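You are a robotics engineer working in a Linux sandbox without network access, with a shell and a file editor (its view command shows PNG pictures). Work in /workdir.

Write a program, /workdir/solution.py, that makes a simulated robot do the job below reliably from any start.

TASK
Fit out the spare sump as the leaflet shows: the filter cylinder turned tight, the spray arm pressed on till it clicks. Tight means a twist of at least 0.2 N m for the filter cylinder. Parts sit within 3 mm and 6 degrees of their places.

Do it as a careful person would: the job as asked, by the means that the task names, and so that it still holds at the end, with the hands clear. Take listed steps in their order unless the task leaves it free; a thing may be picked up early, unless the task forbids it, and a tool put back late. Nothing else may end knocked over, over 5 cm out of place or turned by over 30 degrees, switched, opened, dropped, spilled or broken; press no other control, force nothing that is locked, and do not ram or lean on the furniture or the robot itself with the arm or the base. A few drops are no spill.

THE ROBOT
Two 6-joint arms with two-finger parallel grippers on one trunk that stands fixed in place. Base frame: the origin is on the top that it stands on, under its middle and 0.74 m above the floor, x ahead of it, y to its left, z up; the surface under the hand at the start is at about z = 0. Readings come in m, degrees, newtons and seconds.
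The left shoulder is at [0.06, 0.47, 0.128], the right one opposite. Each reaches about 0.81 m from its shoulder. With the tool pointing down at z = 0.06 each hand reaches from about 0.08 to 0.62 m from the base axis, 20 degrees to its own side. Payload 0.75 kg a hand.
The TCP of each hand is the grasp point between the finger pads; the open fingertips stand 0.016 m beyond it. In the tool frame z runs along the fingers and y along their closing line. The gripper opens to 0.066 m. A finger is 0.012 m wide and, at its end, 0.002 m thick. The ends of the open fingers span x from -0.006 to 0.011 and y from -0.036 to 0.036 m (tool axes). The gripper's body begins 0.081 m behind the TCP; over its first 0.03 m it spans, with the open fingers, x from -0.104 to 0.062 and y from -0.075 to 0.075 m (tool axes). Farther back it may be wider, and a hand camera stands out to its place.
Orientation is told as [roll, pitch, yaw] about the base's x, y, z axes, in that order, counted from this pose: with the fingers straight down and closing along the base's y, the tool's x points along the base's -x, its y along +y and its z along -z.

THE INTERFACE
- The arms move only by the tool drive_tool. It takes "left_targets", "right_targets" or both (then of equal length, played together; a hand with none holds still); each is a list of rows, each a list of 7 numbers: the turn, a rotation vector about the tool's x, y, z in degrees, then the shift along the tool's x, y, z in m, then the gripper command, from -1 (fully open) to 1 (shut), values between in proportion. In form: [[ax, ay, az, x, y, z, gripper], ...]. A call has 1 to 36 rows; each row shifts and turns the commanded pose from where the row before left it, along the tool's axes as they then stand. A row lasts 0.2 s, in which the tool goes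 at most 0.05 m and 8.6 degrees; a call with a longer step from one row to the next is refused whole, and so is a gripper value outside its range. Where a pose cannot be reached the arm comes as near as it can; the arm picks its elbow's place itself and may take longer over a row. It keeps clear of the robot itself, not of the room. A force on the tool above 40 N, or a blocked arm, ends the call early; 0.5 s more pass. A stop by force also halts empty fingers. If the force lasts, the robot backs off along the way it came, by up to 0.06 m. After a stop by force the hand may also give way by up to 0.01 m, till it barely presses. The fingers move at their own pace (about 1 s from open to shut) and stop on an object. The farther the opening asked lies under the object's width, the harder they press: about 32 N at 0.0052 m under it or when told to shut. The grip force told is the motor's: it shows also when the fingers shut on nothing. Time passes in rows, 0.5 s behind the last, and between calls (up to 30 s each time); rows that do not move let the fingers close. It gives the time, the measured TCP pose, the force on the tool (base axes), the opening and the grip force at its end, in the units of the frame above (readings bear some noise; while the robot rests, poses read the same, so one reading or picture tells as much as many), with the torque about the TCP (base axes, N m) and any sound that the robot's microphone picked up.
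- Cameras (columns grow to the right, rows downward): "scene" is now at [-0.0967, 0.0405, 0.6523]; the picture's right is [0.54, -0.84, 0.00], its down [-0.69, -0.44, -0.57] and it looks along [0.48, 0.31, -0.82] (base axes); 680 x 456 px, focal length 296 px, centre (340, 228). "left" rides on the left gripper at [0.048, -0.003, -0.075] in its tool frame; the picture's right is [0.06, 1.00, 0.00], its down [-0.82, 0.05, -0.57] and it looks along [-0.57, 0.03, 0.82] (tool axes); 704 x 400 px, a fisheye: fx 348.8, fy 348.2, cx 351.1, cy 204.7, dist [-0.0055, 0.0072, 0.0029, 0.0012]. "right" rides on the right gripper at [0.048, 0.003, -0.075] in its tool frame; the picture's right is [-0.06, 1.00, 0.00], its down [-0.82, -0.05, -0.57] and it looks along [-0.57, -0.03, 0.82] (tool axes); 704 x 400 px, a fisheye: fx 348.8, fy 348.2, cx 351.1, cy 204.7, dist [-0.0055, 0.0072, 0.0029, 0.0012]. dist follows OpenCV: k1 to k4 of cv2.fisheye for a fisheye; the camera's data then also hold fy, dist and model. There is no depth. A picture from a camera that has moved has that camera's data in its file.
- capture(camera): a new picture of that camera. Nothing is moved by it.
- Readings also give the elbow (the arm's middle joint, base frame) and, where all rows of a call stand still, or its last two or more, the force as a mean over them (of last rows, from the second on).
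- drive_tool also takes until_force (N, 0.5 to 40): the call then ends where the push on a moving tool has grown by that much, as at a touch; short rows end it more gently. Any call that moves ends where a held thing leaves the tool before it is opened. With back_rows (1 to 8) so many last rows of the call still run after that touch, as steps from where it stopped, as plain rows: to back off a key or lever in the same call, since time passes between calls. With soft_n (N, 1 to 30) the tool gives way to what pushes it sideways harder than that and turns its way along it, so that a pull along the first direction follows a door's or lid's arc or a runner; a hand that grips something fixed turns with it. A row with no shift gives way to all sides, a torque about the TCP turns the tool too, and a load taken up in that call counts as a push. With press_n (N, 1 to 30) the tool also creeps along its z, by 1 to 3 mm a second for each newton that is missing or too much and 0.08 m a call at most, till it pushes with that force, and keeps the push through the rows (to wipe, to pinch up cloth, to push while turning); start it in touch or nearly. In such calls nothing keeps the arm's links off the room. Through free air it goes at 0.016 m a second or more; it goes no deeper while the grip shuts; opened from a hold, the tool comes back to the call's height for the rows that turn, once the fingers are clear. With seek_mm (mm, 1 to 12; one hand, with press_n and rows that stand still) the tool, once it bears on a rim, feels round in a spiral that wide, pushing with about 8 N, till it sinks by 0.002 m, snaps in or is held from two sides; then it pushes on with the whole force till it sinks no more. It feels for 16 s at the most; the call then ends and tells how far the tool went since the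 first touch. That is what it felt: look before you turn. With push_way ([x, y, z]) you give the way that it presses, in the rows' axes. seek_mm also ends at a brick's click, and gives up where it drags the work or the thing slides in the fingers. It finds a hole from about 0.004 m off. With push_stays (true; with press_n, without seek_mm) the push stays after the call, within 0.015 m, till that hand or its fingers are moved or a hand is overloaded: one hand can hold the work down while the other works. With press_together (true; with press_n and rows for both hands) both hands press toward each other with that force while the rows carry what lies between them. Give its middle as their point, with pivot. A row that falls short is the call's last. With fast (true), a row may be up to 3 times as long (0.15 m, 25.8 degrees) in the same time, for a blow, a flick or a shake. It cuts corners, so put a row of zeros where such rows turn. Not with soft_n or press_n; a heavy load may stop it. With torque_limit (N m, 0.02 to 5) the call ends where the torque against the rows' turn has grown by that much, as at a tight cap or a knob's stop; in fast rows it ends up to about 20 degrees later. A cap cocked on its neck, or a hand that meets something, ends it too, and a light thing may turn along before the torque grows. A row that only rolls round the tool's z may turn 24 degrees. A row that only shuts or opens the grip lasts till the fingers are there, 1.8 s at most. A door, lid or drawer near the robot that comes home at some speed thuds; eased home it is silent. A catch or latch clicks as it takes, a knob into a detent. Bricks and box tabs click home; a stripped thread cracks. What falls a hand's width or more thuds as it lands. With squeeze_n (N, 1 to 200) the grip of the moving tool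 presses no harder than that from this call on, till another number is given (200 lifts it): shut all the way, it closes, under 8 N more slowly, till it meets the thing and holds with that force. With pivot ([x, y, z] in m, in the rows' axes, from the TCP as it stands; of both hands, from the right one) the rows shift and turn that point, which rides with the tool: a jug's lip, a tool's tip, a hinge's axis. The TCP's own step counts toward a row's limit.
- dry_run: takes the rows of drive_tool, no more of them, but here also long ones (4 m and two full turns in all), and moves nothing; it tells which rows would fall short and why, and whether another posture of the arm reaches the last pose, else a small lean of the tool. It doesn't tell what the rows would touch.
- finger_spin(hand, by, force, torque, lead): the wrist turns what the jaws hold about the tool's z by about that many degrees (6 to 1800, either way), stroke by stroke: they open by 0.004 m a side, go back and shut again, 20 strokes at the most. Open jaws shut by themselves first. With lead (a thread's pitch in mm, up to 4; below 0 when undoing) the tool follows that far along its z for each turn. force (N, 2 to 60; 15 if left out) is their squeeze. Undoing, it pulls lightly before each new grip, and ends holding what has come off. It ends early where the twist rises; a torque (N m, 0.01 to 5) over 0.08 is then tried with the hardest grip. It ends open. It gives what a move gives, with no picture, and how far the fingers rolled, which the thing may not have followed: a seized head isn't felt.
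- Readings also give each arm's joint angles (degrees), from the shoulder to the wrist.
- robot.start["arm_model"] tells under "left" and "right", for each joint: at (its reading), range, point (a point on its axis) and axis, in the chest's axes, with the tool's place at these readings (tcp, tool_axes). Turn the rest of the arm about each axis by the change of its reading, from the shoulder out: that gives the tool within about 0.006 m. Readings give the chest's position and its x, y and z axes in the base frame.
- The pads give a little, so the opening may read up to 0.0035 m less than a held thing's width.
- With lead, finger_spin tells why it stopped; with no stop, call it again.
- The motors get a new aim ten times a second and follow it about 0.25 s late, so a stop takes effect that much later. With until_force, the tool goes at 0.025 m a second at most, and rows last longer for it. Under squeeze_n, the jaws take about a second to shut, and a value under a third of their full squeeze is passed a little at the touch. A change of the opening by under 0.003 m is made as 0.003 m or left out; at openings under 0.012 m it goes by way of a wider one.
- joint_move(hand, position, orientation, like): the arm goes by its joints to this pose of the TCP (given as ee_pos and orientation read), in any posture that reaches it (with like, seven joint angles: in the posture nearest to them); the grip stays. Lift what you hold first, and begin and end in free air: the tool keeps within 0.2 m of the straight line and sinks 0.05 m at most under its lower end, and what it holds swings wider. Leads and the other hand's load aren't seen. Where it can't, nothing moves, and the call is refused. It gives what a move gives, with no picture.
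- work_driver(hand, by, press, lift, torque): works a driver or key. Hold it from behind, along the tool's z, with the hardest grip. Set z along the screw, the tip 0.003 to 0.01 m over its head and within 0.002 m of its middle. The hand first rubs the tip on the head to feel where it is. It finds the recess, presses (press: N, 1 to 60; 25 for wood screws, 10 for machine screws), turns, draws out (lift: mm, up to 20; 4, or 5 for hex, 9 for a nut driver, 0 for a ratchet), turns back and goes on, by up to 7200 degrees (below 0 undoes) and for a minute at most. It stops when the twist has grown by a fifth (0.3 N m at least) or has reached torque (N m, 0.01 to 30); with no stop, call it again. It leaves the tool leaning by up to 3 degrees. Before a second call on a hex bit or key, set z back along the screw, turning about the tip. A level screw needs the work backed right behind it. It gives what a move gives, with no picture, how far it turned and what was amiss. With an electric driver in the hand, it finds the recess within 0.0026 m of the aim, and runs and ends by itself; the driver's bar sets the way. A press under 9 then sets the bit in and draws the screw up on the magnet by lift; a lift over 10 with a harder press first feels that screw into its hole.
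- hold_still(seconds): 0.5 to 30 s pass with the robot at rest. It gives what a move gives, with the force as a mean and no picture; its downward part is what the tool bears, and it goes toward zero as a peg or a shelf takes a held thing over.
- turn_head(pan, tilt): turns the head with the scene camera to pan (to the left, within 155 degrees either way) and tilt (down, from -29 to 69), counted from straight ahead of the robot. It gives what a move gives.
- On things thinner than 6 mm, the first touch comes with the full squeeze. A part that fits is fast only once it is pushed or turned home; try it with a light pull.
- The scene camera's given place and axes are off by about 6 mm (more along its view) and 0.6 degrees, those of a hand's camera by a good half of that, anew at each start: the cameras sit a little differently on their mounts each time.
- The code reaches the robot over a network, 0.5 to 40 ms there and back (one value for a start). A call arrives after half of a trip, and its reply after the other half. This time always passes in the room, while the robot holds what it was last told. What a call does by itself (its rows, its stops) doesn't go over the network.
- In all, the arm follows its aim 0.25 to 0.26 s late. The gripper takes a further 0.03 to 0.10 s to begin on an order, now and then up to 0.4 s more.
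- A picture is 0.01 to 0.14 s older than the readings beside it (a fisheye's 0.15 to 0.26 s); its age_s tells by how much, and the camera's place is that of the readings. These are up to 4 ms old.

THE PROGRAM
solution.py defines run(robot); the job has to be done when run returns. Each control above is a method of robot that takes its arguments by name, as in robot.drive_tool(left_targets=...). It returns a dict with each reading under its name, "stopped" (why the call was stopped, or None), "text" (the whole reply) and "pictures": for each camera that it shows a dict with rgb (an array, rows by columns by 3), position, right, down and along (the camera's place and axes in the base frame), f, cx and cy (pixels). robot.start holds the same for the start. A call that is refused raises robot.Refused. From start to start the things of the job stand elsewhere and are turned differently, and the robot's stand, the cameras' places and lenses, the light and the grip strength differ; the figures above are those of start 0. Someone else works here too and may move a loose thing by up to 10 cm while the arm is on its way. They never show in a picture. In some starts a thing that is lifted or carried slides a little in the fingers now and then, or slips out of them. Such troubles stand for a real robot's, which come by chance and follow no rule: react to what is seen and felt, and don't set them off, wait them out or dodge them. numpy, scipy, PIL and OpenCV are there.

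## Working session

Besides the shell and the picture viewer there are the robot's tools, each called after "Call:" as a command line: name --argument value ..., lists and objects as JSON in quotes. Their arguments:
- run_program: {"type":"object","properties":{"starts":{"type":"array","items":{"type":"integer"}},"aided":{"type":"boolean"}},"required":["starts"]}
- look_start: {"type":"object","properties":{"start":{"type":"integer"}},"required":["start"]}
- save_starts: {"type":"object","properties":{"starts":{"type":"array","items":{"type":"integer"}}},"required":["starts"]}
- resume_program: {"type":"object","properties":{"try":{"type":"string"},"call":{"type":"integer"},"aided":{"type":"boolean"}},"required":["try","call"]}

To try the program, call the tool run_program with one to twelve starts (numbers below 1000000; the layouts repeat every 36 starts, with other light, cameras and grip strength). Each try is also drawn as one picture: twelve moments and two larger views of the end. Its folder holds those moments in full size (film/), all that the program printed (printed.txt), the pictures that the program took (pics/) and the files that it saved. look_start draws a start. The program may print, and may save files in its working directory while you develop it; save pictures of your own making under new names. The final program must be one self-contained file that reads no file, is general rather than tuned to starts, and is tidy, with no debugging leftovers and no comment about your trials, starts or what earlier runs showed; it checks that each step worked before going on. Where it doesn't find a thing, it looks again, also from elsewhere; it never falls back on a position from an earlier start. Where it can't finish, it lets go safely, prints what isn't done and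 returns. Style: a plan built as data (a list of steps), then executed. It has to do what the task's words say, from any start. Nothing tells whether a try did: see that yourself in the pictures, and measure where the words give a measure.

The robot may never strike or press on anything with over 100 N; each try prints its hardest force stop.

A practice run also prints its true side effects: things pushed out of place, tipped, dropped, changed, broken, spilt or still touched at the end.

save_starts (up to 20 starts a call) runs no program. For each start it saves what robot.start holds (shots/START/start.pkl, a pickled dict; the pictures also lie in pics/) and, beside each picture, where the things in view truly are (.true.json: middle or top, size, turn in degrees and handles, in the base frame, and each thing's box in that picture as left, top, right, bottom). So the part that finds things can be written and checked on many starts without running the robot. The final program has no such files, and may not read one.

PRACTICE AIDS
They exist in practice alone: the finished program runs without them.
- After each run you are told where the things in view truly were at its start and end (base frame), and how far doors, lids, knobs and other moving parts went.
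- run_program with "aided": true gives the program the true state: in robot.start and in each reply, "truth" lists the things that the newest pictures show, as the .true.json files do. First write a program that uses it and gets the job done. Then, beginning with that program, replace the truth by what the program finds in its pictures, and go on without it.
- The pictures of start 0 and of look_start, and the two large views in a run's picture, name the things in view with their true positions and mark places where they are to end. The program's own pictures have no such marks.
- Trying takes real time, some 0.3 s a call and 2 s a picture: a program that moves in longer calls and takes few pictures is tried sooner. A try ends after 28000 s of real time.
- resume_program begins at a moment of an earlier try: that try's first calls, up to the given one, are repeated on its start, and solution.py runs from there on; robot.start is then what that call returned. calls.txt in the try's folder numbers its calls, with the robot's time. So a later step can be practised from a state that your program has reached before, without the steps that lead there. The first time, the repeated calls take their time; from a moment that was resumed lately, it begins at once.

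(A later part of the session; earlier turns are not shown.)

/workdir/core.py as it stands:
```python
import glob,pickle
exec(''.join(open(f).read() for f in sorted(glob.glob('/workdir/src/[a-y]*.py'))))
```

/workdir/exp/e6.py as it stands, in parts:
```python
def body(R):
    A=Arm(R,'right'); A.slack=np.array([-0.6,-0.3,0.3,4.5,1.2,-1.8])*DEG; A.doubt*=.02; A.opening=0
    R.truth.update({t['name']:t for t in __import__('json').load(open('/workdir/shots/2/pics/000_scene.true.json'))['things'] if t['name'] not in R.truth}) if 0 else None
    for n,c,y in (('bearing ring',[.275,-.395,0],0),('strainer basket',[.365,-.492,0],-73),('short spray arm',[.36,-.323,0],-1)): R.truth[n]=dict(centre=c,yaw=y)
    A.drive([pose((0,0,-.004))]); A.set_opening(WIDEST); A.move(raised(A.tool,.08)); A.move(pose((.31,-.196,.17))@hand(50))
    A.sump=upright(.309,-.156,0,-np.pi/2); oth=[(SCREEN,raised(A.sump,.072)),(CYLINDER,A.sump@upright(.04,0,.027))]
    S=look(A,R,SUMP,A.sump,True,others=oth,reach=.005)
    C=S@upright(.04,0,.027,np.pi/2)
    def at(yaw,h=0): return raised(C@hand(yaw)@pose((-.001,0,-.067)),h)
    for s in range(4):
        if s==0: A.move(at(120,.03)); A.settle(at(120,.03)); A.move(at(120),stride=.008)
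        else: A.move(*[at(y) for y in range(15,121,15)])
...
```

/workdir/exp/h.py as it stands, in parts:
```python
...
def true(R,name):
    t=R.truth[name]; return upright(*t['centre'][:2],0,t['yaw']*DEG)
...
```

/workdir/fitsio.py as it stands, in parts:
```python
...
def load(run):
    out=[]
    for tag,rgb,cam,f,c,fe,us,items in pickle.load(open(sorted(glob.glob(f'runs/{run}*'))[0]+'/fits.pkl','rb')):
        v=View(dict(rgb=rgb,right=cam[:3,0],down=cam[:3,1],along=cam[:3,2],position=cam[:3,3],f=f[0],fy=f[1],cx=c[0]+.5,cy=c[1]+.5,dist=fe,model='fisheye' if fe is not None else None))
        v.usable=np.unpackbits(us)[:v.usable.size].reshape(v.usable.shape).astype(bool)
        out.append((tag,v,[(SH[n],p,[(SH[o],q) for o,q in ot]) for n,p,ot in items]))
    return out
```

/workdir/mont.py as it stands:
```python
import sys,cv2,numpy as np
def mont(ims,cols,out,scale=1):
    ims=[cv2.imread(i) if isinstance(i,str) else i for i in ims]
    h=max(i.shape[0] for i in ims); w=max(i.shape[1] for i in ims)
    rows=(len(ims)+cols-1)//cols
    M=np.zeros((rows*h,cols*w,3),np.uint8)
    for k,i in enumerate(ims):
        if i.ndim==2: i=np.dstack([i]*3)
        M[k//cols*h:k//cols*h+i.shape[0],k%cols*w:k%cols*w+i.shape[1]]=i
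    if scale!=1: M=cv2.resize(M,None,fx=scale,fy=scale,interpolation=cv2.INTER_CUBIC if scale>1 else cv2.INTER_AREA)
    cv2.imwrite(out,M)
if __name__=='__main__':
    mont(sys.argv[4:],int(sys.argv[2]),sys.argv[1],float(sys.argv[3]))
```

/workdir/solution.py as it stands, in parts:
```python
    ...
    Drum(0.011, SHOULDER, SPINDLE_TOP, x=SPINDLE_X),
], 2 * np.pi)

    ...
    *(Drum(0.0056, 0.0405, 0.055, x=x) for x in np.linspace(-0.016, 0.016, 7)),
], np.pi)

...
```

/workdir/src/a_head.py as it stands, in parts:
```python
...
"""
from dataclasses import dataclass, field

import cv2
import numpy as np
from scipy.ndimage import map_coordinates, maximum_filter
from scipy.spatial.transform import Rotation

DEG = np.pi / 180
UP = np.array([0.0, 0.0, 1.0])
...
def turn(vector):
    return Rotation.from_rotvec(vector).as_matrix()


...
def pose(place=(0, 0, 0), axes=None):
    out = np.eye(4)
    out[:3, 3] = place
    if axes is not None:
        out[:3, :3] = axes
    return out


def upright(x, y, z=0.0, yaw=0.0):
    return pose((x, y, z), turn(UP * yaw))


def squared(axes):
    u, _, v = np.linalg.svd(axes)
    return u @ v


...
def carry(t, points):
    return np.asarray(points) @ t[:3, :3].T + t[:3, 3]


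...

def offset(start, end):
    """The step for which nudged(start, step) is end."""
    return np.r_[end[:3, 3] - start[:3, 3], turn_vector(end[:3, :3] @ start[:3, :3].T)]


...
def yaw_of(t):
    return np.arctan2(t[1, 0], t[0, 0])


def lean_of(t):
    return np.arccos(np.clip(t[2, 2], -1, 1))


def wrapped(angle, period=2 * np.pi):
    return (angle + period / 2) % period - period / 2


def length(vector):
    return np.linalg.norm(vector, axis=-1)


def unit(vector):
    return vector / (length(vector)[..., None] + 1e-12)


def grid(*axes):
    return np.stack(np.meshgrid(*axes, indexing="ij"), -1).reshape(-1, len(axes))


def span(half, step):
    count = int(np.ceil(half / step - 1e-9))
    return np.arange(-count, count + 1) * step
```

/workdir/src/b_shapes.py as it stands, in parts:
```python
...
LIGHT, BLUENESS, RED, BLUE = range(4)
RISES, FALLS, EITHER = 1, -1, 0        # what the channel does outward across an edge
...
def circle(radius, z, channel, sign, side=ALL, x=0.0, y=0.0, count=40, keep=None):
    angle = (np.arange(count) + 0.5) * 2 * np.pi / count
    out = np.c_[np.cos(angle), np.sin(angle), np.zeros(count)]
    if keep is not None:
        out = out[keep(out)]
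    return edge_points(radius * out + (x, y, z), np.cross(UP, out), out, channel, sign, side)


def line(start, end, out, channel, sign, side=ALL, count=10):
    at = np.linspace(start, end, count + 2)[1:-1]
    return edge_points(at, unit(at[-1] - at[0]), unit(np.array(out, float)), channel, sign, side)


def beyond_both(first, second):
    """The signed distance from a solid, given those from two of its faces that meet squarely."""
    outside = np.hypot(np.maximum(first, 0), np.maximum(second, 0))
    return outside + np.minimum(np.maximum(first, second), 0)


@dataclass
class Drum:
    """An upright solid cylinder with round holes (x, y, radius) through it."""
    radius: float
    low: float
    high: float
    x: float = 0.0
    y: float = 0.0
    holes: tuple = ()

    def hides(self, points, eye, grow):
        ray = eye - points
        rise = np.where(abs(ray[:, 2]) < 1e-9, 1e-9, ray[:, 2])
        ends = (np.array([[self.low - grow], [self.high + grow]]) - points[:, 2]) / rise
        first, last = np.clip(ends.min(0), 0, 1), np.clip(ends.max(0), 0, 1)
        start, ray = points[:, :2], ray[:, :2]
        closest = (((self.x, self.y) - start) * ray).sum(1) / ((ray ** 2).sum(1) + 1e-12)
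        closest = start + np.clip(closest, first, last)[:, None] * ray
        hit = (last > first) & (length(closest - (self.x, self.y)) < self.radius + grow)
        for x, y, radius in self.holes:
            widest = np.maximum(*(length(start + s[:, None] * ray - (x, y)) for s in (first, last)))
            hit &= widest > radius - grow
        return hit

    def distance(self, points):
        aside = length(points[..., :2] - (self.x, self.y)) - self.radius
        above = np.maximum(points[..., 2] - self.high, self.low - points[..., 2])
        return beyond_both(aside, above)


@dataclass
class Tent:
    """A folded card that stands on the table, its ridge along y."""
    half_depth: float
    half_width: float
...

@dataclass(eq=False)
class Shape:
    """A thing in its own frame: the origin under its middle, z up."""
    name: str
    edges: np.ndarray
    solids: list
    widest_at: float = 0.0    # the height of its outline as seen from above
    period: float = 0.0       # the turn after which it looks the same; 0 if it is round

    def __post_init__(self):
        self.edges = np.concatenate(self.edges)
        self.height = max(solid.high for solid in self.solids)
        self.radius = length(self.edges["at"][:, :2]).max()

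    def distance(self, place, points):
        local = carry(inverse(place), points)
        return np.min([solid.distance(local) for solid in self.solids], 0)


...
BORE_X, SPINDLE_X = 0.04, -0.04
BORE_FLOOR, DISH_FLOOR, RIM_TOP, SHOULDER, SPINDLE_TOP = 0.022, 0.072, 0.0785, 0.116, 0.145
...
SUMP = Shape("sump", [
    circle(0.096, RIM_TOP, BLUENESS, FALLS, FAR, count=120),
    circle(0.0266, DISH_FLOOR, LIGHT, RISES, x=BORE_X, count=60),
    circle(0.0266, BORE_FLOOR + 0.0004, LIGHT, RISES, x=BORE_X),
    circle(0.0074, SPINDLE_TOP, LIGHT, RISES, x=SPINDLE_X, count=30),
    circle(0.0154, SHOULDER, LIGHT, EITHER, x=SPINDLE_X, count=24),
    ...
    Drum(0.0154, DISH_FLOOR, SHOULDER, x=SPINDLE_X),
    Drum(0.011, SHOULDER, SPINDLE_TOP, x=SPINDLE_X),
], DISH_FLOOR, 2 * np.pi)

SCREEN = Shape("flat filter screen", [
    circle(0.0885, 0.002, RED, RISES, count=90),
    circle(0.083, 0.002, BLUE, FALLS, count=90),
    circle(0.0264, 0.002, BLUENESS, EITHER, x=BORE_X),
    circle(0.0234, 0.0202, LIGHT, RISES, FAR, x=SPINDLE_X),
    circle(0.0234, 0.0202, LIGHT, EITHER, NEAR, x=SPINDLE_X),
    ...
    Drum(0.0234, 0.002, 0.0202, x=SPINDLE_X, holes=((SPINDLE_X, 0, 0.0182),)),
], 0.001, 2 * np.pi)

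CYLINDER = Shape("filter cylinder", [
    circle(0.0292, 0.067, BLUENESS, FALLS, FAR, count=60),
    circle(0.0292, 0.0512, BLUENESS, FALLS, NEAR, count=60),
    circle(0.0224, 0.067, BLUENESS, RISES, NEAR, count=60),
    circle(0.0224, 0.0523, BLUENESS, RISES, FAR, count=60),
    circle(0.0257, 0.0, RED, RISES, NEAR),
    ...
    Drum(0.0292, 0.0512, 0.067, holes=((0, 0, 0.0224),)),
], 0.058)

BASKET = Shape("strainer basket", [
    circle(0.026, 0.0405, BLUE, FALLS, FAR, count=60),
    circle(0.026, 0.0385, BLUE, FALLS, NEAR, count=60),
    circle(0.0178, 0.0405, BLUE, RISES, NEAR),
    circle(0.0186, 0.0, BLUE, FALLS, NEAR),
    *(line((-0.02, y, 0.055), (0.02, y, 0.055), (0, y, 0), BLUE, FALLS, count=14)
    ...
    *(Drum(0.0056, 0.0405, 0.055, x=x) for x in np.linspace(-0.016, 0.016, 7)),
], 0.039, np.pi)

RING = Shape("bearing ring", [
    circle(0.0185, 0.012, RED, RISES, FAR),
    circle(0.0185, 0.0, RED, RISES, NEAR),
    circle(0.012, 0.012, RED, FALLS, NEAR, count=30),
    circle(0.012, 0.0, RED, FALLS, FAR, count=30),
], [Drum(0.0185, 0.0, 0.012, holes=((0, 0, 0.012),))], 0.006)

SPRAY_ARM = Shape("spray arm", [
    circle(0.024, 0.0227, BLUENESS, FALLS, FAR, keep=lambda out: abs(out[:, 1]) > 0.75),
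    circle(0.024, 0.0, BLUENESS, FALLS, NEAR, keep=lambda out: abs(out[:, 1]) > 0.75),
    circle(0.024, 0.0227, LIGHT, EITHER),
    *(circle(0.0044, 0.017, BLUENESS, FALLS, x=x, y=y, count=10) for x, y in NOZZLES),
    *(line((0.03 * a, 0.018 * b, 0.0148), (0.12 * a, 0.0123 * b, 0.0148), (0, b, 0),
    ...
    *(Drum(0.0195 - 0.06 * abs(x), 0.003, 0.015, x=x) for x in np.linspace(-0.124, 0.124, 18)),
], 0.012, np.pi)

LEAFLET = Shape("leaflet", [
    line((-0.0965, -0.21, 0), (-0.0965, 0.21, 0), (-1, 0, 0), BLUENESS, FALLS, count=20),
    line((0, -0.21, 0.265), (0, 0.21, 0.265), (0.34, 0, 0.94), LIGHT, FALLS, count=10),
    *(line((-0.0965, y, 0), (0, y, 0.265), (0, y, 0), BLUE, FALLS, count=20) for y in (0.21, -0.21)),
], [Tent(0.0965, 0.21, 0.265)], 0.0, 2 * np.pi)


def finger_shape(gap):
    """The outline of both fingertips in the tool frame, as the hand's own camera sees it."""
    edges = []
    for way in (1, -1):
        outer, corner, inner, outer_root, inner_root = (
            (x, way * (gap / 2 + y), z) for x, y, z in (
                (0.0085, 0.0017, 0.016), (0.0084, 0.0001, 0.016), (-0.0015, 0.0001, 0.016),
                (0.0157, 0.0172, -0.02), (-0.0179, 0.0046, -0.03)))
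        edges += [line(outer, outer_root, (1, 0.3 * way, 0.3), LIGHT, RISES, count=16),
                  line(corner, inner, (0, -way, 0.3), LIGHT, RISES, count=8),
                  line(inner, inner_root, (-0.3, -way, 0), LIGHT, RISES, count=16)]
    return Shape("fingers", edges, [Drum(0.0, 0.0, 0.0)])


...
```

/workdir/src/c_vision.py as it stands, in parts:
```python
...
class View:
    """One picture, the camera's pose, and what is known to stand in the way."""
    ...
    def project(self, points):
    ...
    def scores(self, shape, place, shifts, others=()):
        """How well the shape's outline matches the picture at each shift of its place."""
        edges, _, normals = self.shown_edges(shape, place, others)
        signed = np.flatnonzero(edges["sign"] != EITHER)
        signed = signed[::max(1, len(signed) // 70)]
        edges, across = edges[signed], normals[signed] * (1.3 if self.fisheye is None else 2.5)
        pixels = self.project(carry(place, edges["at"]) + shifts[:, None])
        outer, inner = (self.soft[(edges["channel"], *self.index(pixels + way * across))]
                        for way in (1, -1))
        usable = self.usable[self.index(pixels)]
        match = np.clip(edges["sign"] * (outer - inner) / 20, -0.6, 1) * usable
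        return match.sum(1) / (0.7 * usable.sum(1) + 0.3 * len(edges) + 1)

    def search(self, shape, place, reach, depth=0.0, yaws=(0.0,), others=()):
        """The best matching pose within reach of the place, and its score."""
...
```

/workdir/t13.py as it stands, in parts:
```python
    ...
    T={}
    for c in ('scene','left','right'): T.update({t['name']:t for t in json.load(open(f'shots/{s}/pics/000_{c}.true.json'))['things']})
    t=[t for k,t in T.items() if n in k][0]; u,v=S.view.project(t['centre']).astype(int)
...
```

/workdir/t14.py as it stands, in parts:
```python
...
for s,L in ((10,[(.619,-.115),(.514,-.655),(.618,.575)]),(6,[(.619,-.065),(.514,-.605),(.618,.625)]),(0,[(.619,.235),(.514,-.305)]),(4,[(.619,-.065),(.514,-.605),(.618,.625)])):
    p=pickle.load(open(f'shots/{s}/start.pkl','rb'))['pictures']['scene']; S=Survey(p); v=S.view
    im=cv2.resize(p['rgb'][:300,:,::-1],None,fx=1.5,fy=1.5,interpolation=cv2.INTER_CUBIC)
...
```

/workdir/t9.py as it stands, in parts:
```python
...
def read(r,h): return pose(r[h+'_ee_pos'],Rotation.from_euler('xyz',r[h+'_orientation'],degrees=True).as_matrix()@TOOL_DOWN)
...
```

View /workdir/v/a.png

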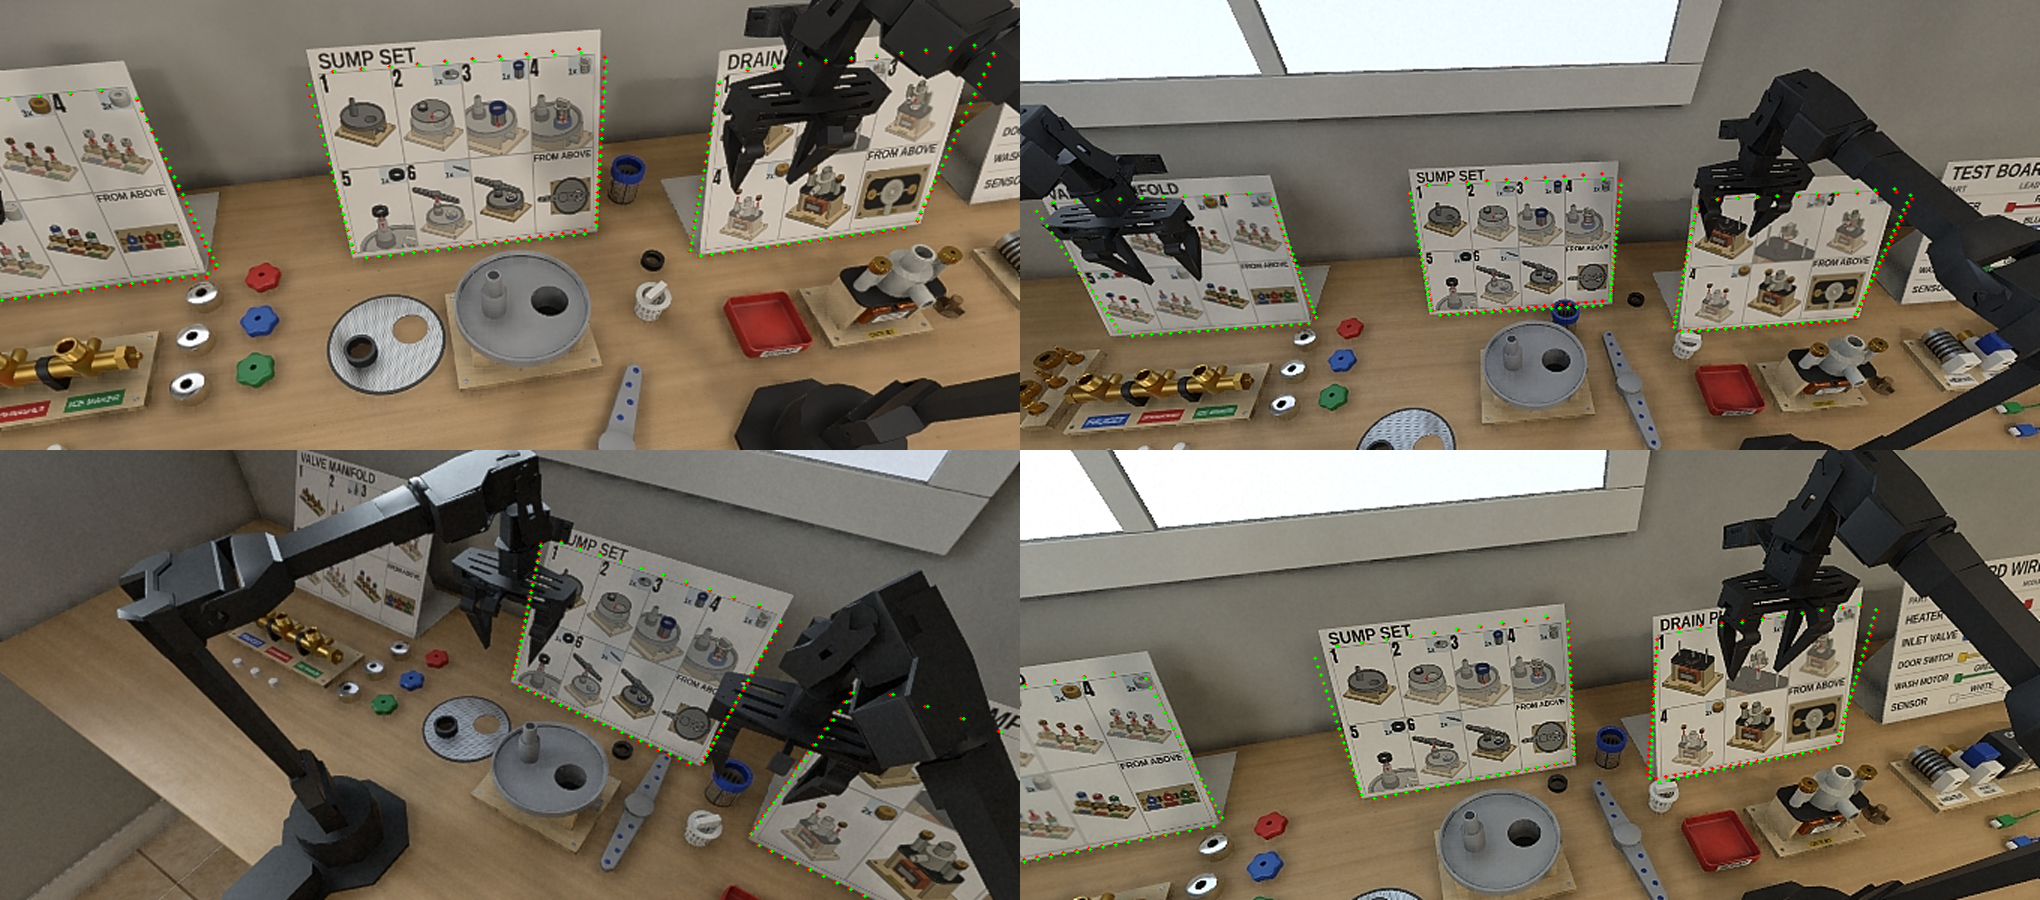

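```bash
cd /workdir && cat > t15.py <<'E'
exec(open('core.py').read())
import json
def mk(w,tx,h):
    return Shape("leaflet", [
    line((-0.0965, -w, 0), (-0.0965, w, 0), (-1, 0, 0), BLUENESS, FALLS, count=20),
    line((tx, -w, h), (tx, w, h), (0.34, 0, 0.94), LIGHT, FALLS, count=10),
    *(line((-0.0965, y, 0), (tx, y, h), (0, y, 0), BLUE, FALLS, count=20) for y in (w, -w)),
], [Tent(0.0965, 0.21, 0.265)], 0.0, 2 * np.pi)
D=[]
for s in (0,3,5,12,18,20,29,31,34,26):
    v=View(pickle.load(open(f'shots/{s}/start.pkl','rb'))['pictures']['scene'])
    for t in json.load(open(f'shots/{s}/pics/000_scene.true.json'))['things']:
        if t['name']=='leaflet': D.append((v,upright(*t['centre'][:2])))
for s,y in ((2,-.165),(22,-.165),(1,-.065),(4,-.065),(6,-.065),(30,-.065),(14,-.065)):
    D.append((View(pickle.load(open(f'shots/{s}/start.pkl','rb'))['pictures']['scene']),upright(.619,y)))
def ev(p,show=False):
    sh=mk(*p); r=[v.search(sh,pl,.025,yaws=span(DEG,DEG)) for v,pl in D]
    if show: print(np.round([a[1] for a in r],2), np.median([a[0][:2,3]-pl[:2,3] for a,(v,pl) in zip(r,D)],0))
    return np.mean([a[1] for a in r])
best=np.array([.205,.01,.295]); b=ev(best)
for step in (.008,.004,.002):
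    for it in range(6):
        c=[best+step*np.array(d) for d in [(.5,0,0),(-.5,0,0),(0,1,0),(0,-1,0),(0,0,1),(0,0,-1),(0,1.5,-1),(0,-1.5,1)]]
        e=[ev(x) for x in c]
        if max(e)<=b: break
        b=max(e); best=c[np.argmax(e)]
    print(best,b)
ev(best,True)
E
python3 t15.py
```

```text
[0.209 0.042 0.271] 0.7395845840023177
[0.211 0.054 0.263] 0.75272705906954
[0.211 0.054 0.265] 0.7563907108366054
[0.8  0.57 0.66 0.7  0.68 0.68 0.77 0.67 0.87 0.74 0.59 0.56 0.83 0.92
 0.71 0.62 0.6  0.9  0.74 0.71 0.89 0.92 0.91 0.81 0.85 0.89 0.83] [0.         0.00328809]
```

```bash
cd /workdir && python3 - <<'E'
p='src/b_shapes.py'; t=open(p).read()
a=t.index('@dataclass\nclass Tent:'); b=t.index('@dataclass(eq=False)')
t=t[:a]+'''@dataclass
class Card:
    """A card that stands on the y axis and leans back, with the space beneath it."""
    half_width: float
    deep: float
    high: float

    def before(self, points):
        return points @ unit(np.array([-self.high, 0, self.deep]))

    def hides(self, points, eye, grow):
        behind, ahead = -self.before(points), self.before(eye)
        crossing = points + (eye - points) * (behind / (behind + ahead + 1e-12))[:, None]
        return ((behind > -grow) & (abs(crossing[:, 1]) < self.half_width + grow)
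                & (crossing[:, 2] < self.high + grow) & (behind > 1e-6))

    def distance(self, points):
        x, y, z = np.moveaxis(points, -1, 0)
        outside = np.max([self.before(points), x - self.deep, z - self.high], 0)
        return beyond_both(outside, abs(y) - self.half_width)


'''+t[b:]
t=t.replace("return ((behind > -grow) & (abs(crossing[:, 1]) < self.half_width + grow)\n                & (crossing[:, 2] < self.high + grow) & (behind > 1e-6))","return ((behind > 0.001) & (abs(crossing[:, 1]) < self.half_width + grow)\n                & (crossing[:, 2] < self.high + grow))")
a=t.index('LEAFLET = Shape'); b=t.index('def finger_shape')
t=t[:a]+'''LEAFLET = Shape("leaflet", [
    line((0, -0.21, 0), (0, 0.21, 0), (-1, 0, 0), BLUENESS, FALLS, count=24),
    line((0.151, -0.21, 0.265), (0.151, 0.21, 0.265), (0.5, 0, 0.87), LIGHT, FALLS, count=14),
    *(line((0, y, 0), (0.151, y, 0.265), (0, y, 0), BLUE, FALLS, count=16) for y in (0.21, -0.21)),
], [Card(0.21, 0.151, 0.265)], 2 * np.pi)


'''+t[b:]
t=t.replace('''    widest_at: float = 0.0    # the height of its outline as seen from above
    period: float = 0.0       # the turn''','''    period: float = 0.0    # the turn''')
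t=t.replace('], DISH_FLOOR, 2 * np.pi)','], 2 * np.pi)').replace('], 0.001, 2 * np.pi)','], 2 * np.pi)').replace('], 0.058)','])').replace('], 0.039, np.pi)','], np.pi)').replace('))], 0.006)','))])').replace('], 0.012, np.pi)','], np.pi)')
open(p,'w').write(t)
p='src/c_vision.py'; t=open(p).read()
t=t.replace('''        return match.sum(1) / (0.7 * usable.sum(1) + 0.3 * len(edges) + 1)''','''        return match.sum(1) / (0.7 * usable.sum(1) + 0.3 * len(edges) + 4)''')
open(p,'w').write(t)
E
cat > src/f_survey.py <<'E'
# ---------------------------------------------------------------- the bench from the head camera

TILE = 0.08
TILES = grid(np.arange(0.06, 0.75, TILE), span(0.72, TILE), [0.0])


class Survey:
    """One picture of the whole bench: where the table is bare and where things may be."""

    def __init__(self, picture):
        self.view = View(picture)
        red, green, blue = np.moveaxis(np.log(cv2.GaussianBlur(self.view.rgb, (0, 0), 0.8) + 4), 2, 0)
        tints = np.dstack([red - blue, red - 2 * green + blue, green])
        middle = grid(np.arange(0.05, 0.5, 0.01), span(0.35, 0.01), [0])
        wood = np.median(tints[self.view.index(self.view.project(middle))], 0)
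        warmth, redness, light = np.moveaxis(tints - wood, 2, 0)
        self.bare = (warmth > -0.17) & (warmth < 0.5) & (abs(redness) < 0.2) & (light > -1.1)

    def shows_table(self, points):
        index = self.view.index(self.view.project(points))
        return self.bare[index] & self.view.usable[index]

    def find(self, shape, yaws, others=()):
        """The shape's likely poses on the table with their scores, the best first."""
        patch = grid(span(TILE, 0.004), span(TILE, 0.004), [0.0])
        rough = [self.view.search(shape, pose(tile), TILE / 2, yaws=yaws) for tile in TILES
                 if 0.05 < self.shows_table(tile + patch).mean() < 0.999]
        turns = [0.0]
        if shape.period:
            turns = span(4 * DEG, DEG) if len(yaws) > 1 else np.arange(0, shape.period, 8 * DEG)
        found = []
        for place, _ in sorted(rough, key=lambda item: -item[1])[:14]:
            place, score = self.view.search(shape, place, 0.008, yaws=turns, others=others)
            if all(length(offset(place, other)[:2]) > max(0.02, shape.radius) for other, _ in found):
                found.append((place, score))
        return sorted(found, key=lambda item: -item[1])
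E
cat > t12.py <<'E'
exec(open('core.py').read())
import json,time,sys
N={'flat filter screen':SCREEN,'filter cylinder':CYLINDER,'strainer basket':BASKET,'bearing ring':RING,'short spray arm':SPRAY_ARM}
for s in range(int(sys.argv[1]),int(sys.argv[2])):
    t0=time.time(); S=Survey(pickle.load(open(f'shots/{s}/start.pkl','rb'))['pictures']['scene'])
    T={}
    for c in ('scene','left','right'): T.update({t['name']:t for t in json.load(open(f'shots/{s}/pics/000_{c}.true.json'))['things']})
    o=f'{s:2d}'
    L=S.find(LEAFLET,span(2*DEG,2*DEG)); oth=[(LEAFLET,p) for p,c in L if c>.5]
    f=S.find(SUMP,[0.],oth); o+=f' sump {f[0][0][1,3]:+.2f} {np.degrees(yaw_of(f[0][0])):.0f} {f[0][1]:.2f}/{f[1][1]:.2f}'; oth.append((SUMP,f[0][0]))
    for n,sh in N.items():
        f=S.find(sh,np.arange(0,np.pi,6*DEG) if sh is SPRAY_ARM else [0.],oth); c=np.array(T[n]['centre'][:2]); ok=[length(p[:2,3]-c)<.03 for p,_ in f]
        r=ok.index(True) if any(ok) else None; oth.append((sh,f[0][0]))
        w=[(sc,p) for (p,sc),k in zip(f,ok) if not k][0]
        o+=f' |{n.split()[-1][:3]} '+('MISS' if r is None else f"{'#'+str(r) if r else ''}{f[r][1]:.2f}")+f'/{w[0]:.2f}'
        if sh is RING: o+=f'@{w[1][0,3]:.2f},{w[1][1,3]:.2f}'
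        if r is not None and sh.period: o+=f" {np.degrees(wrapped(yaw_of(f[r][0])-T[n]['yaw']*DEG,sh.period)):+.0f}"
    o+=' L '+' '.join(f'{p[1,3]:.2f}:{c:.2f}' for p,c in L[:4])
    print(o.replace('0.','.'),f'{time.time()-t0:.0f}s',flush=True)
E
export OMP_NUM_THREADS=1 OPENBLAS_NUM_THREADS=1; python3 t12.py 0 18 > v/o1.txt & python3 t12.py 18 36 > v/o2.txt; wait; cat v/o1.txt v/o2.txt
```

```text
Still running in the background as job /tmp/bash_jobs.1000/02d9f6ea0a6e (pid 3088).
```

```bash
cd /workdir && cat v/o1.txt v/o2.txt; uptime
```

```text
 0 sump +.35 24 .69/.55 |scr .87/.37 +14 |cyl .83/.38 |bas .92/.70 -7 |rin .73/.59@.41,.61 |arm .82/.69 -1 L .23:.79 -.31:.57 .27:.41 .74:.34 28s
 1 sump +.03 8 .84/.70 |scr .96/.34 +3 |cyl .84/.49 |bas .97/.78 -1 |rin .67/.52@.27,-.69 |arm .91/.38 +1 L -.07:.88 -.62:.69 .61:.67 .37:.44 31s
 2 sump -.16 -88 .91/.65 |scr .84/.34 -3 |cyl .93/.46 |bas .85/.69 -3 |rin .80/.51@.24,-.75 |arm .79/.52 -1 L -.16:.85 -.69:.69 .54:.58 -.51:.37 35s
 3 sump +.37 128 .64/.57 |scr .80/.34 -175 |cyl .93/.73 |bas .95/.55 +1 |rin .87/.60@.42,.62 |arm .78/.35 -1 L .20:.67 -.31:.58 32s
 4 sump +.05 24 .79/.73 |scr .96/.37 +2 |cyl .93/.55 |bas .90/.83 +0 |rin .76/.59@.22,-.75 |arm .88/.38 +1 L -.05:.85 -.61:.76 .62:.68 -.51:.41 33s
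 5 sump +.57 -168 .59/.55 |scr .85/.37 +172 |cyl .96/.37 |bas .96/.60 -2 |rin .84/.00@.52,-.05 |arm .88/.70 +0 L -.31:.65 .23:.60 35s
 6 sump -.54 0 .62/.61 |scr .85/.34 -2 |cyl .85/.54 |bas .93/.85 +0 |rin .66/.57@.24,-.74 |arm .79/.37 +0 L -.05:.80 .64:.74 -.60:.68 30s
 7 sump +.37 112 .68/.54 |scr .76/.36 -158 |cyl .95/.71 |bas .93/.83 +6 |rin .73/.62@.42,.63 |arm .80/.35 +0 L .25:.67 -.31:.52 .76:.35 28s
 8 sump -.60 -16 .64/.56 |scr .86/.33 +6 |cyl .95/.54 |bas .92/.85 +0 |rin .72/.61@.33,-.67 |arm .90/.34 +0 L .06:.76 .76:.59 -.49:.57 .75:.39 36s
 9 sump +.06 40 .74/.59 |scr .85/.33 -2 |cyl .85/.52 |bas .95/.83 +6 |rin .93/.58@.26,-.68 |arm .83/.61 +0 L -.06:.84 .63:.74 -.61:.74 37s
10 sump -.05 8 .87/.60 |scr .73/.31 +170 |cyl .89/.50 |bas .96/.80 -3 |rin .83/.59@.26,-.71 |arm .96/.59 +0 L -.07:.86 -.65:.70 .59:.60 43s
11 sump +.04 0 .73/.51 |scr .96/.37 -2 |cyl .95/.46 |bas .95/.71 +0 |rin .77/.59@.26,-.71 |arm .92/.55 -1 L -.65:.68 -.07:.56 .57:.48 -.40:.39 42s
12 sump +.39 88 .64/.61 |scr .73/.38 -124 |cyl .95/.65 |bas .96/.82 +3 |rin .83/.58@.32,.62 |arm .91/.39 +0 L .36:.67 -.31:.64 .00:.37 .75:.34 30s
13 sump +.05 56 .75/.65 |scr .96/.35 -11 |cyl .91/.44 |bas .94/.84 -3 |rin .81/.55@.24,-.66 |arm .78/.41 +0 L -.60:.76 -.07:.65 .61:.60 .25:.41 31s
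14 sump +.06 16 .88/.69 |scr .96/.31 -2 |cyl .90/.50 |bas .95/.56 -4 |rin #1.59/.59@.25,-.66 |arm .87/.42 +0 L -.06:.76 -.60:.67 .62:.60 .36:.39 30s
15 sump +.25 0 .71/.52 |scr .93/.34 +8 |cyl .84/.40 |bas .95/.47 -1 |rin .87/.59@.38,.49 |arm .89/.75 +0 L .23:.60 -.31:.40 .72:.35 .12:.33 34s
16 sump -.06 -88 .92/.71 |scr .85/.36 +4 |cyl .92/.50 |bas .95/.84 +0 |rin .84/.59@.25,-.75 |arm .95/.39 +0 L .64:.64 -.06:.61 -.61:.56 35s
18 sump -.24 0 .72/.60 |scr .83/.33 -2 |cyl .96/.37 |bas .96/.78 +2 |rin .87/.56@.33,.63 |arm .91/.53 +1 L .24:.82 -.29:.69 .75:.37 32s
19 sump +.17 32 .56/.54 |scr .78/.36 +0 |cyl .95/.30 |bas .93/.52 +1 |rin .74/.68@.37,.48 |arm .84/.65 +0 L .23:.67 -.31:.45 .74:.31 34s
20 sump +.56 -168 .59/.54 |scr .94/.30 -2 |cyl .96/.35 |bas .94/.80 +1 |rin .84/.59@.48,-.29 |arm .86/.73 +0 L .22:.56 -.31:.50 .02:.34 .67:.33 29s
21 sump -.06 -88 .90/.83 |scr .95/.33 -3 |cyl .90/.53 |bas .96/.79 -2 |rin .72/.58@.31,.32 |arm .67/.42 +0 L .62:.75 -.58:.70 -.05:.68 .27:.35 31s
22 sump -.16 -88 .91/.50 |scr .87/.36 -6 |cyl .94/.54 |bas .96/.82 -1 |rin .84/.53@.41,.01 |arm .85/.37 +0 L -.16:.87 -.70:.73 .53:.62 -.50:.40 35s
23 sump +.00 16 .74/.64 |scr .93/.36 +0 |cyl .94/.50 |bas .95/.71 +7 |rin .81/.53@.24,-.71 |arm .83/.39 -1 L -.65:.70 -.12:.65 .56:.59 36s
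24 sump +.08 40 .74/.58 |scr .96/.31 +1 |cyl .87/.58 |bas .93/.45 -8 |rin .83/.56@.23,-.74 |arm .83/.38 +0 L -.02:.78 .62:.75 -.60:.71 35s
25 sump +.10 40 .80/.56 |scr .96/.30 -5 |cyl .96/.46 |bas .96/.83 +1 |rin .90/.53@.39,.33 |arm .88/.52 +0 L -.02:.89 .62:.75 -.60:.64 .32:.43 38s
26 sump +.11 32 .78/.71 |scr .88/.36 -2 |cyl .97/.48 |bas .96/.73 +2 |rin .72/.53@.40,.62 |arm .89/.84 +0 L -.31:.68 .24:.66 .74:.34 36s
27 sump +.04 16 .88/.76 |scr .96/.29 +0 |cyl .91/.55 |bas .75/.69 -10 |rin .85/.57@.25,-.65 |arm .78/.52 +1 L -.05:.74 .63:.74 -.59:.62 35s
28 sump -.71 0 .77/.76 |scr .96/.35 +1 |cyl .91/.41 |bas .95/.75 +5 |rin .84/.56@.25,-.66 |arm .79/.41 +0 L -.07:.78 -.60:.78 .61:.60 34s
29 sump -.24 16 .75/.59 |scr .65/.35 +3 |cyl .95/.41 |bas .96/.81 +6 |rin .84/.53@.41,.63 |arm .85/.58 +1 L -.30:.83 .25:.70 34s
30 sump -.72 0 .76/.73 |scr .96/.39 +2 |cyl .96/.54 |bas .94/.46 -4 |rin .87/.53@.39,.31 |arm .96/.57 -1 L -.06:.88 .62:.69 -.61:.58 .33:.37 37s
31 sump +.23 -8 .82/.71 |scr .81/.35 -2 |cyl .97/.37 |bas .94/.80 +0 |rin .85/.68@.37,.40 |arm .89/.59 +1 L -.30:.67 .24:.63 -.03:.34 35s
32 sump -.08 -88 .92/.76 |scr .89/.63 -15 |cyl .96/.49 |bas .91/.83 -7 |rin .68/.55@.26,-.68 |arm .91/.38 -1 L -.07:.88 .61:.79 -.62:.70 33s
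33 sump -.06 -88 .88/.71 |scr .96/.33 -4 |cyl .96/.46 |bas .95/.71 +3 |rin .77/.55@.26,-.65 |arm .87/.67 +0 L -.05:.66 -.59:.64 .64:.54 .38:.40 42s
 16:51:01 up  1:50,  0 users,  load average: 2.05, 1.81, 1.04
```

```bash
cd /workdir && kill -- -$(cat /tmp/bash_jobs.1000/02d9f6ea0a6e/pid) 2>/dev/null; python3 - <<'E'
p='src/a_head.py'; t=open(p).read()
t=t.replace('''from dataclasses import dataclass, field
''','''from dataclasses import dataclass
from typing import Callable
''').replace('''from scipy.spatial.transform import Rotation''','''from scipy.spatial import cKDTree
from scipy.spatial.transform import Rotation''')
t=t.replace('''def offset(start, end):''','''def backed(tool, distance):
    return tool @ pose((0, 0, -distance))


def offset(start, end):''')
t=t.replace('''def lean_of(t):''','''def bearing(start, end):
    return np.arctan2(end[1] - start[1], end[0] - start[0])


def lean_of(t):''')
t+='''

def block(*sides, step=0.015):
    """Points all through a box, given its (low, high) along each axis."""
    return grid(*(np.linspace(low, high, int(np.ceil((high - low) / step)) + 1) for low, high in sides))
'''
open(p,'w').write(t)

p='src/b_shapes.py'; t=open(p).read()
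t=t.replace('''        return beyond_both(aside, above)
''','''        return beyond_both(aside, above)

    def corners(self):
        rims = (circle(self.radius, z, 0, 0, x=self.x, y=self.y, count=8 + int(300 * self.radius))
                for z in (self.low, self.high))
        return np.concatenate([rim["at"] for rim in rims])
''')
t=t.replace('''        return beyond_both(outside, abs(y) - self.half_width)
''','''        return beyond_both(outside, abs(y) - self.half_width)

    def corners(self):
        side = (0, 0), (self.deep, self.high), (self.foot, 0)
        return np.array([(x, way * self.half_width, z) for x, z in side for way in (1, -1)])
''').replace('''    deep: float
    high: float
''','''    deep: float
    high: float
    foot: float
''').replace('Card(0.21, 0.151, 0.265)','Card(0.21, 0.151, 0.265, 0.193)')
t=t.replace('''        self.radius = length(self.edges["at"][:, :2]).max()
''','''        self.corners = np.concatenate([solid.corners() for solid in self.solids])
        self.radius = length(self.corners[:, :2]).max()
''')
t=t.replace('''    Drum(0.011, SHOULDER, SPINDLE_TOP, x=SPINDLE_X),
''','''    Drum(0.011, SHOULDER, SPINDLE_TOP, x=SPINDLE_X),
    *(Drum(0.026, 0.0, 0.012, x, y) for x, y in grid((-0.078, 0.078), (-0.063, 0.063))),
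''')
t+='''
# The room that the hand takes up, in the tool frame.
FINGER_POINTS = np.concatenate([
    np.linspace((0.0085, 0.002, 0.016), (0.0187, 0.024, -0.035), 5),
    np.linspace((-0.0015, 0.002, 0.016), (-0.030, 0.01, -0.064), 6),
    np.linspace((0.02, 0.006, -0.03), (0.02, 0.033, -0.03), 3),
    block((0.0, 0.03), (0.004, 0.033), (-0.075, -0.042)),
])
HAND_POINTS = np.concatenate([
    block((-0.022, 0.022), (-0.075, 0.075), (-0.1, -0.081), step=0.022),     # rail
    block((0.038, 0.062), (-0.011, 0.011), (-0.088, -0.064), step=0.024),    # camera
    block((-0.104, -0.04), (-0.023, 0.023), (-0.14, -0.083), step=0.03),     # housing opposite it
    block((-0.03, 0.03), (-0.03, 0.03), (-0.23, -0.085), step=0.03),         # motor and wrist
])
FOREARM_RADIUS = 0.035
'''
open(p,'w').write(t)
E
cat > src/d_kin.py <<'E'
# ---------------------------------------------------------------- the arms' geometry

MOVING_JOINTS = [0, 1, 3, 4, 5, 6]
ELBOW = 2
TOOL_DOWN = np.diag([-1.0, 1.0, -1.0])
EASY_POSTURE = np.array([0, 10, 75, 0, 95, 0]) * DEG
LONGEST_REACH = 0.597    # from the shoulder to the wrist, with the elbow still bent
WRIST_BEHIND = 0.2


def hand_axes(yaw, tilt=0.0):
    """Fingers down, turned about the vertical, then tipped forward about their closing line."""
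    return turn(UP * yaw) @ TOOL_DOWN @ turn((0, -tilt, 0))


class Linkage:
    """Forward and inverse kinematics of one arm."""

    def __init__(self, start, side):
        model = start["arm_model"][side]
        chest = pose(start["chest position"], np.array(start["chest axes"]).T)
        self.home = np.radians(model["at"])[MOVING_JOINTS]
        self.limits = np.radians(model["range"])[MOVING_JOINTS]
        self.points = carry(chest, np.array(model["point"])[MOVING_JOINTS])
        self.axes = unit(np.array(model["axis"])[MOVING_JOINTS] @ chest[:3, :3].T)
        self.tool = chest @ pose(model["tcp"], squared(np.array(model["tool_axes"]).T))
        self.shoulder = self.points[1]

    def forward(self, joints):
        """The tool's pose, its nudge for a turn of each joint, and where the joints are."""
        link, links = np.eye(4), []
        for point, turned in zip(self.points, turn(self.axes * (joints - self.home)[:, None])):
            links.append(link)
            link = link @ pose(point - turned @ point, turned)
        tool, links = link @ self.tool, np.array(links)
        axes = (links[:, :3, :3] @ self.axes[..., None])[..., 0]
        points = (links[:, :3, :3] @ self.points[..., None])[..., 0] + links[:, :3, 3]
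        return tool, np.c_[np.cross(axes, tool[:3, 3] - points), axes].T, points

    def solve(self, target, joints):
        """The joint angles near the given ones that reach the target, or None."""
        for _ in range(25):
            tool, slope, _ = self.forward(joints)
            miss = offset(tool, target)
            if length(miss) < 1e-5:
                return joints
            step = slope.T @ np.linalg.solve(slope @ slope.T + 1e-5 * np.eye(6), miss)
            joints = joints + step * min(1, 0.5 / abs(step).max())
        return None

    def posture(self, target):
        """The elbow-up joint angles that reach the target well within their ranges, or None."""
        wrist = backed(target, WRIST_BEHIND)[:3, 3]
        if length(wrist - self.shoulder) > LONGEST_REACH:
            return None
        joints = EASY_POSTURE.copy()
        joints[0] = bearing(self.shoulder, wrist) * self.axes[0, 2]
        tool, slope, _ = self.forward(joints)
        joints[5] = offset(tool, target)[3:] @ slope[3:, 5]
        joints = self.solve(target, joints)
        if joints is None:
            return None
        joints = wrapped(joints)
        spare = np.minimum(joints - self.limits[:, 0], self.limits[:, 1] - joints)
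        return joints if spare.min() > 8 * DEG and joints[ELBOW] > 25 * DEG else None
E
cat > t10.py <<'E'
exec(open('core.py').read())
from mont import mont
import time
o=pickle.load(open('runs/017_start2/hull.pkl','rb'))
ims=[]
L=Linkage(pickle.load(open('shots/2/start.pkl','rb')),'right')
for T,q,p in [o[i] for i in (0,2,4,8,10,11)]:
    v=View(p); c=v.project(carry(T,(0,0,-.09))).astype(int)
    im=np.clip((p['rgb'][:,:,::-1]/255.)**.5*255,0,255).astype(np.uint8)
    im=cv2.copyMakeBorder(im,200,200,200,200,0)[c[1]+200-110:c[1]+200+90,c[0]+200-90:c[0]+200+130]
    im=cv2.resize(im,None,fx=2.5,fy=2.5,interpolation=cv2.INTER_CUBIC)
    F=np.concatenate([(FINGER_POINTS+(0,.033,0))*(1,w,1) for w in (1,-1)]); pts=L.forward(q)[2]
    for P,col in ((carry(T,HAND_POINTS),(0,255,255)),(carry(T,F),(0,0,255)),(np.linspace(pts[2],pts[4],8),(0,255,0))):
        for u in ((v.project(P)-c+(90.5,110.5))*2.5).astype(int): cv2.circle(im,tuple(u.tolist()),1,col,-1)
    ims.append(im); t=time.time(); print(np.degrees(L.posture(T)-q).round(2),time.time()-t)
mont(ims,3,'v/a.png',1); print(len(HAND_POINTS),len(FINGER_POINTS))
E
python3 t10.py
```

```text
[-0. -0.  0.  0. -0.  0.] 0.0014319419860839844
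[-0. -0.  0.  0. -0.  0.] 0.0010941028594970703
[-0. -0.  0.  0. -0.  0.] 0.0011212825775146484
[-0. -0.  0. -0. -0. -0.] 0.0010356903076171875
[-0. -0.  0. -0. -0.  0.] 0.0013737678527832031
[ 0. -0.  0. -0. -0.  0.] 0.0018107891082763672
146 50
```

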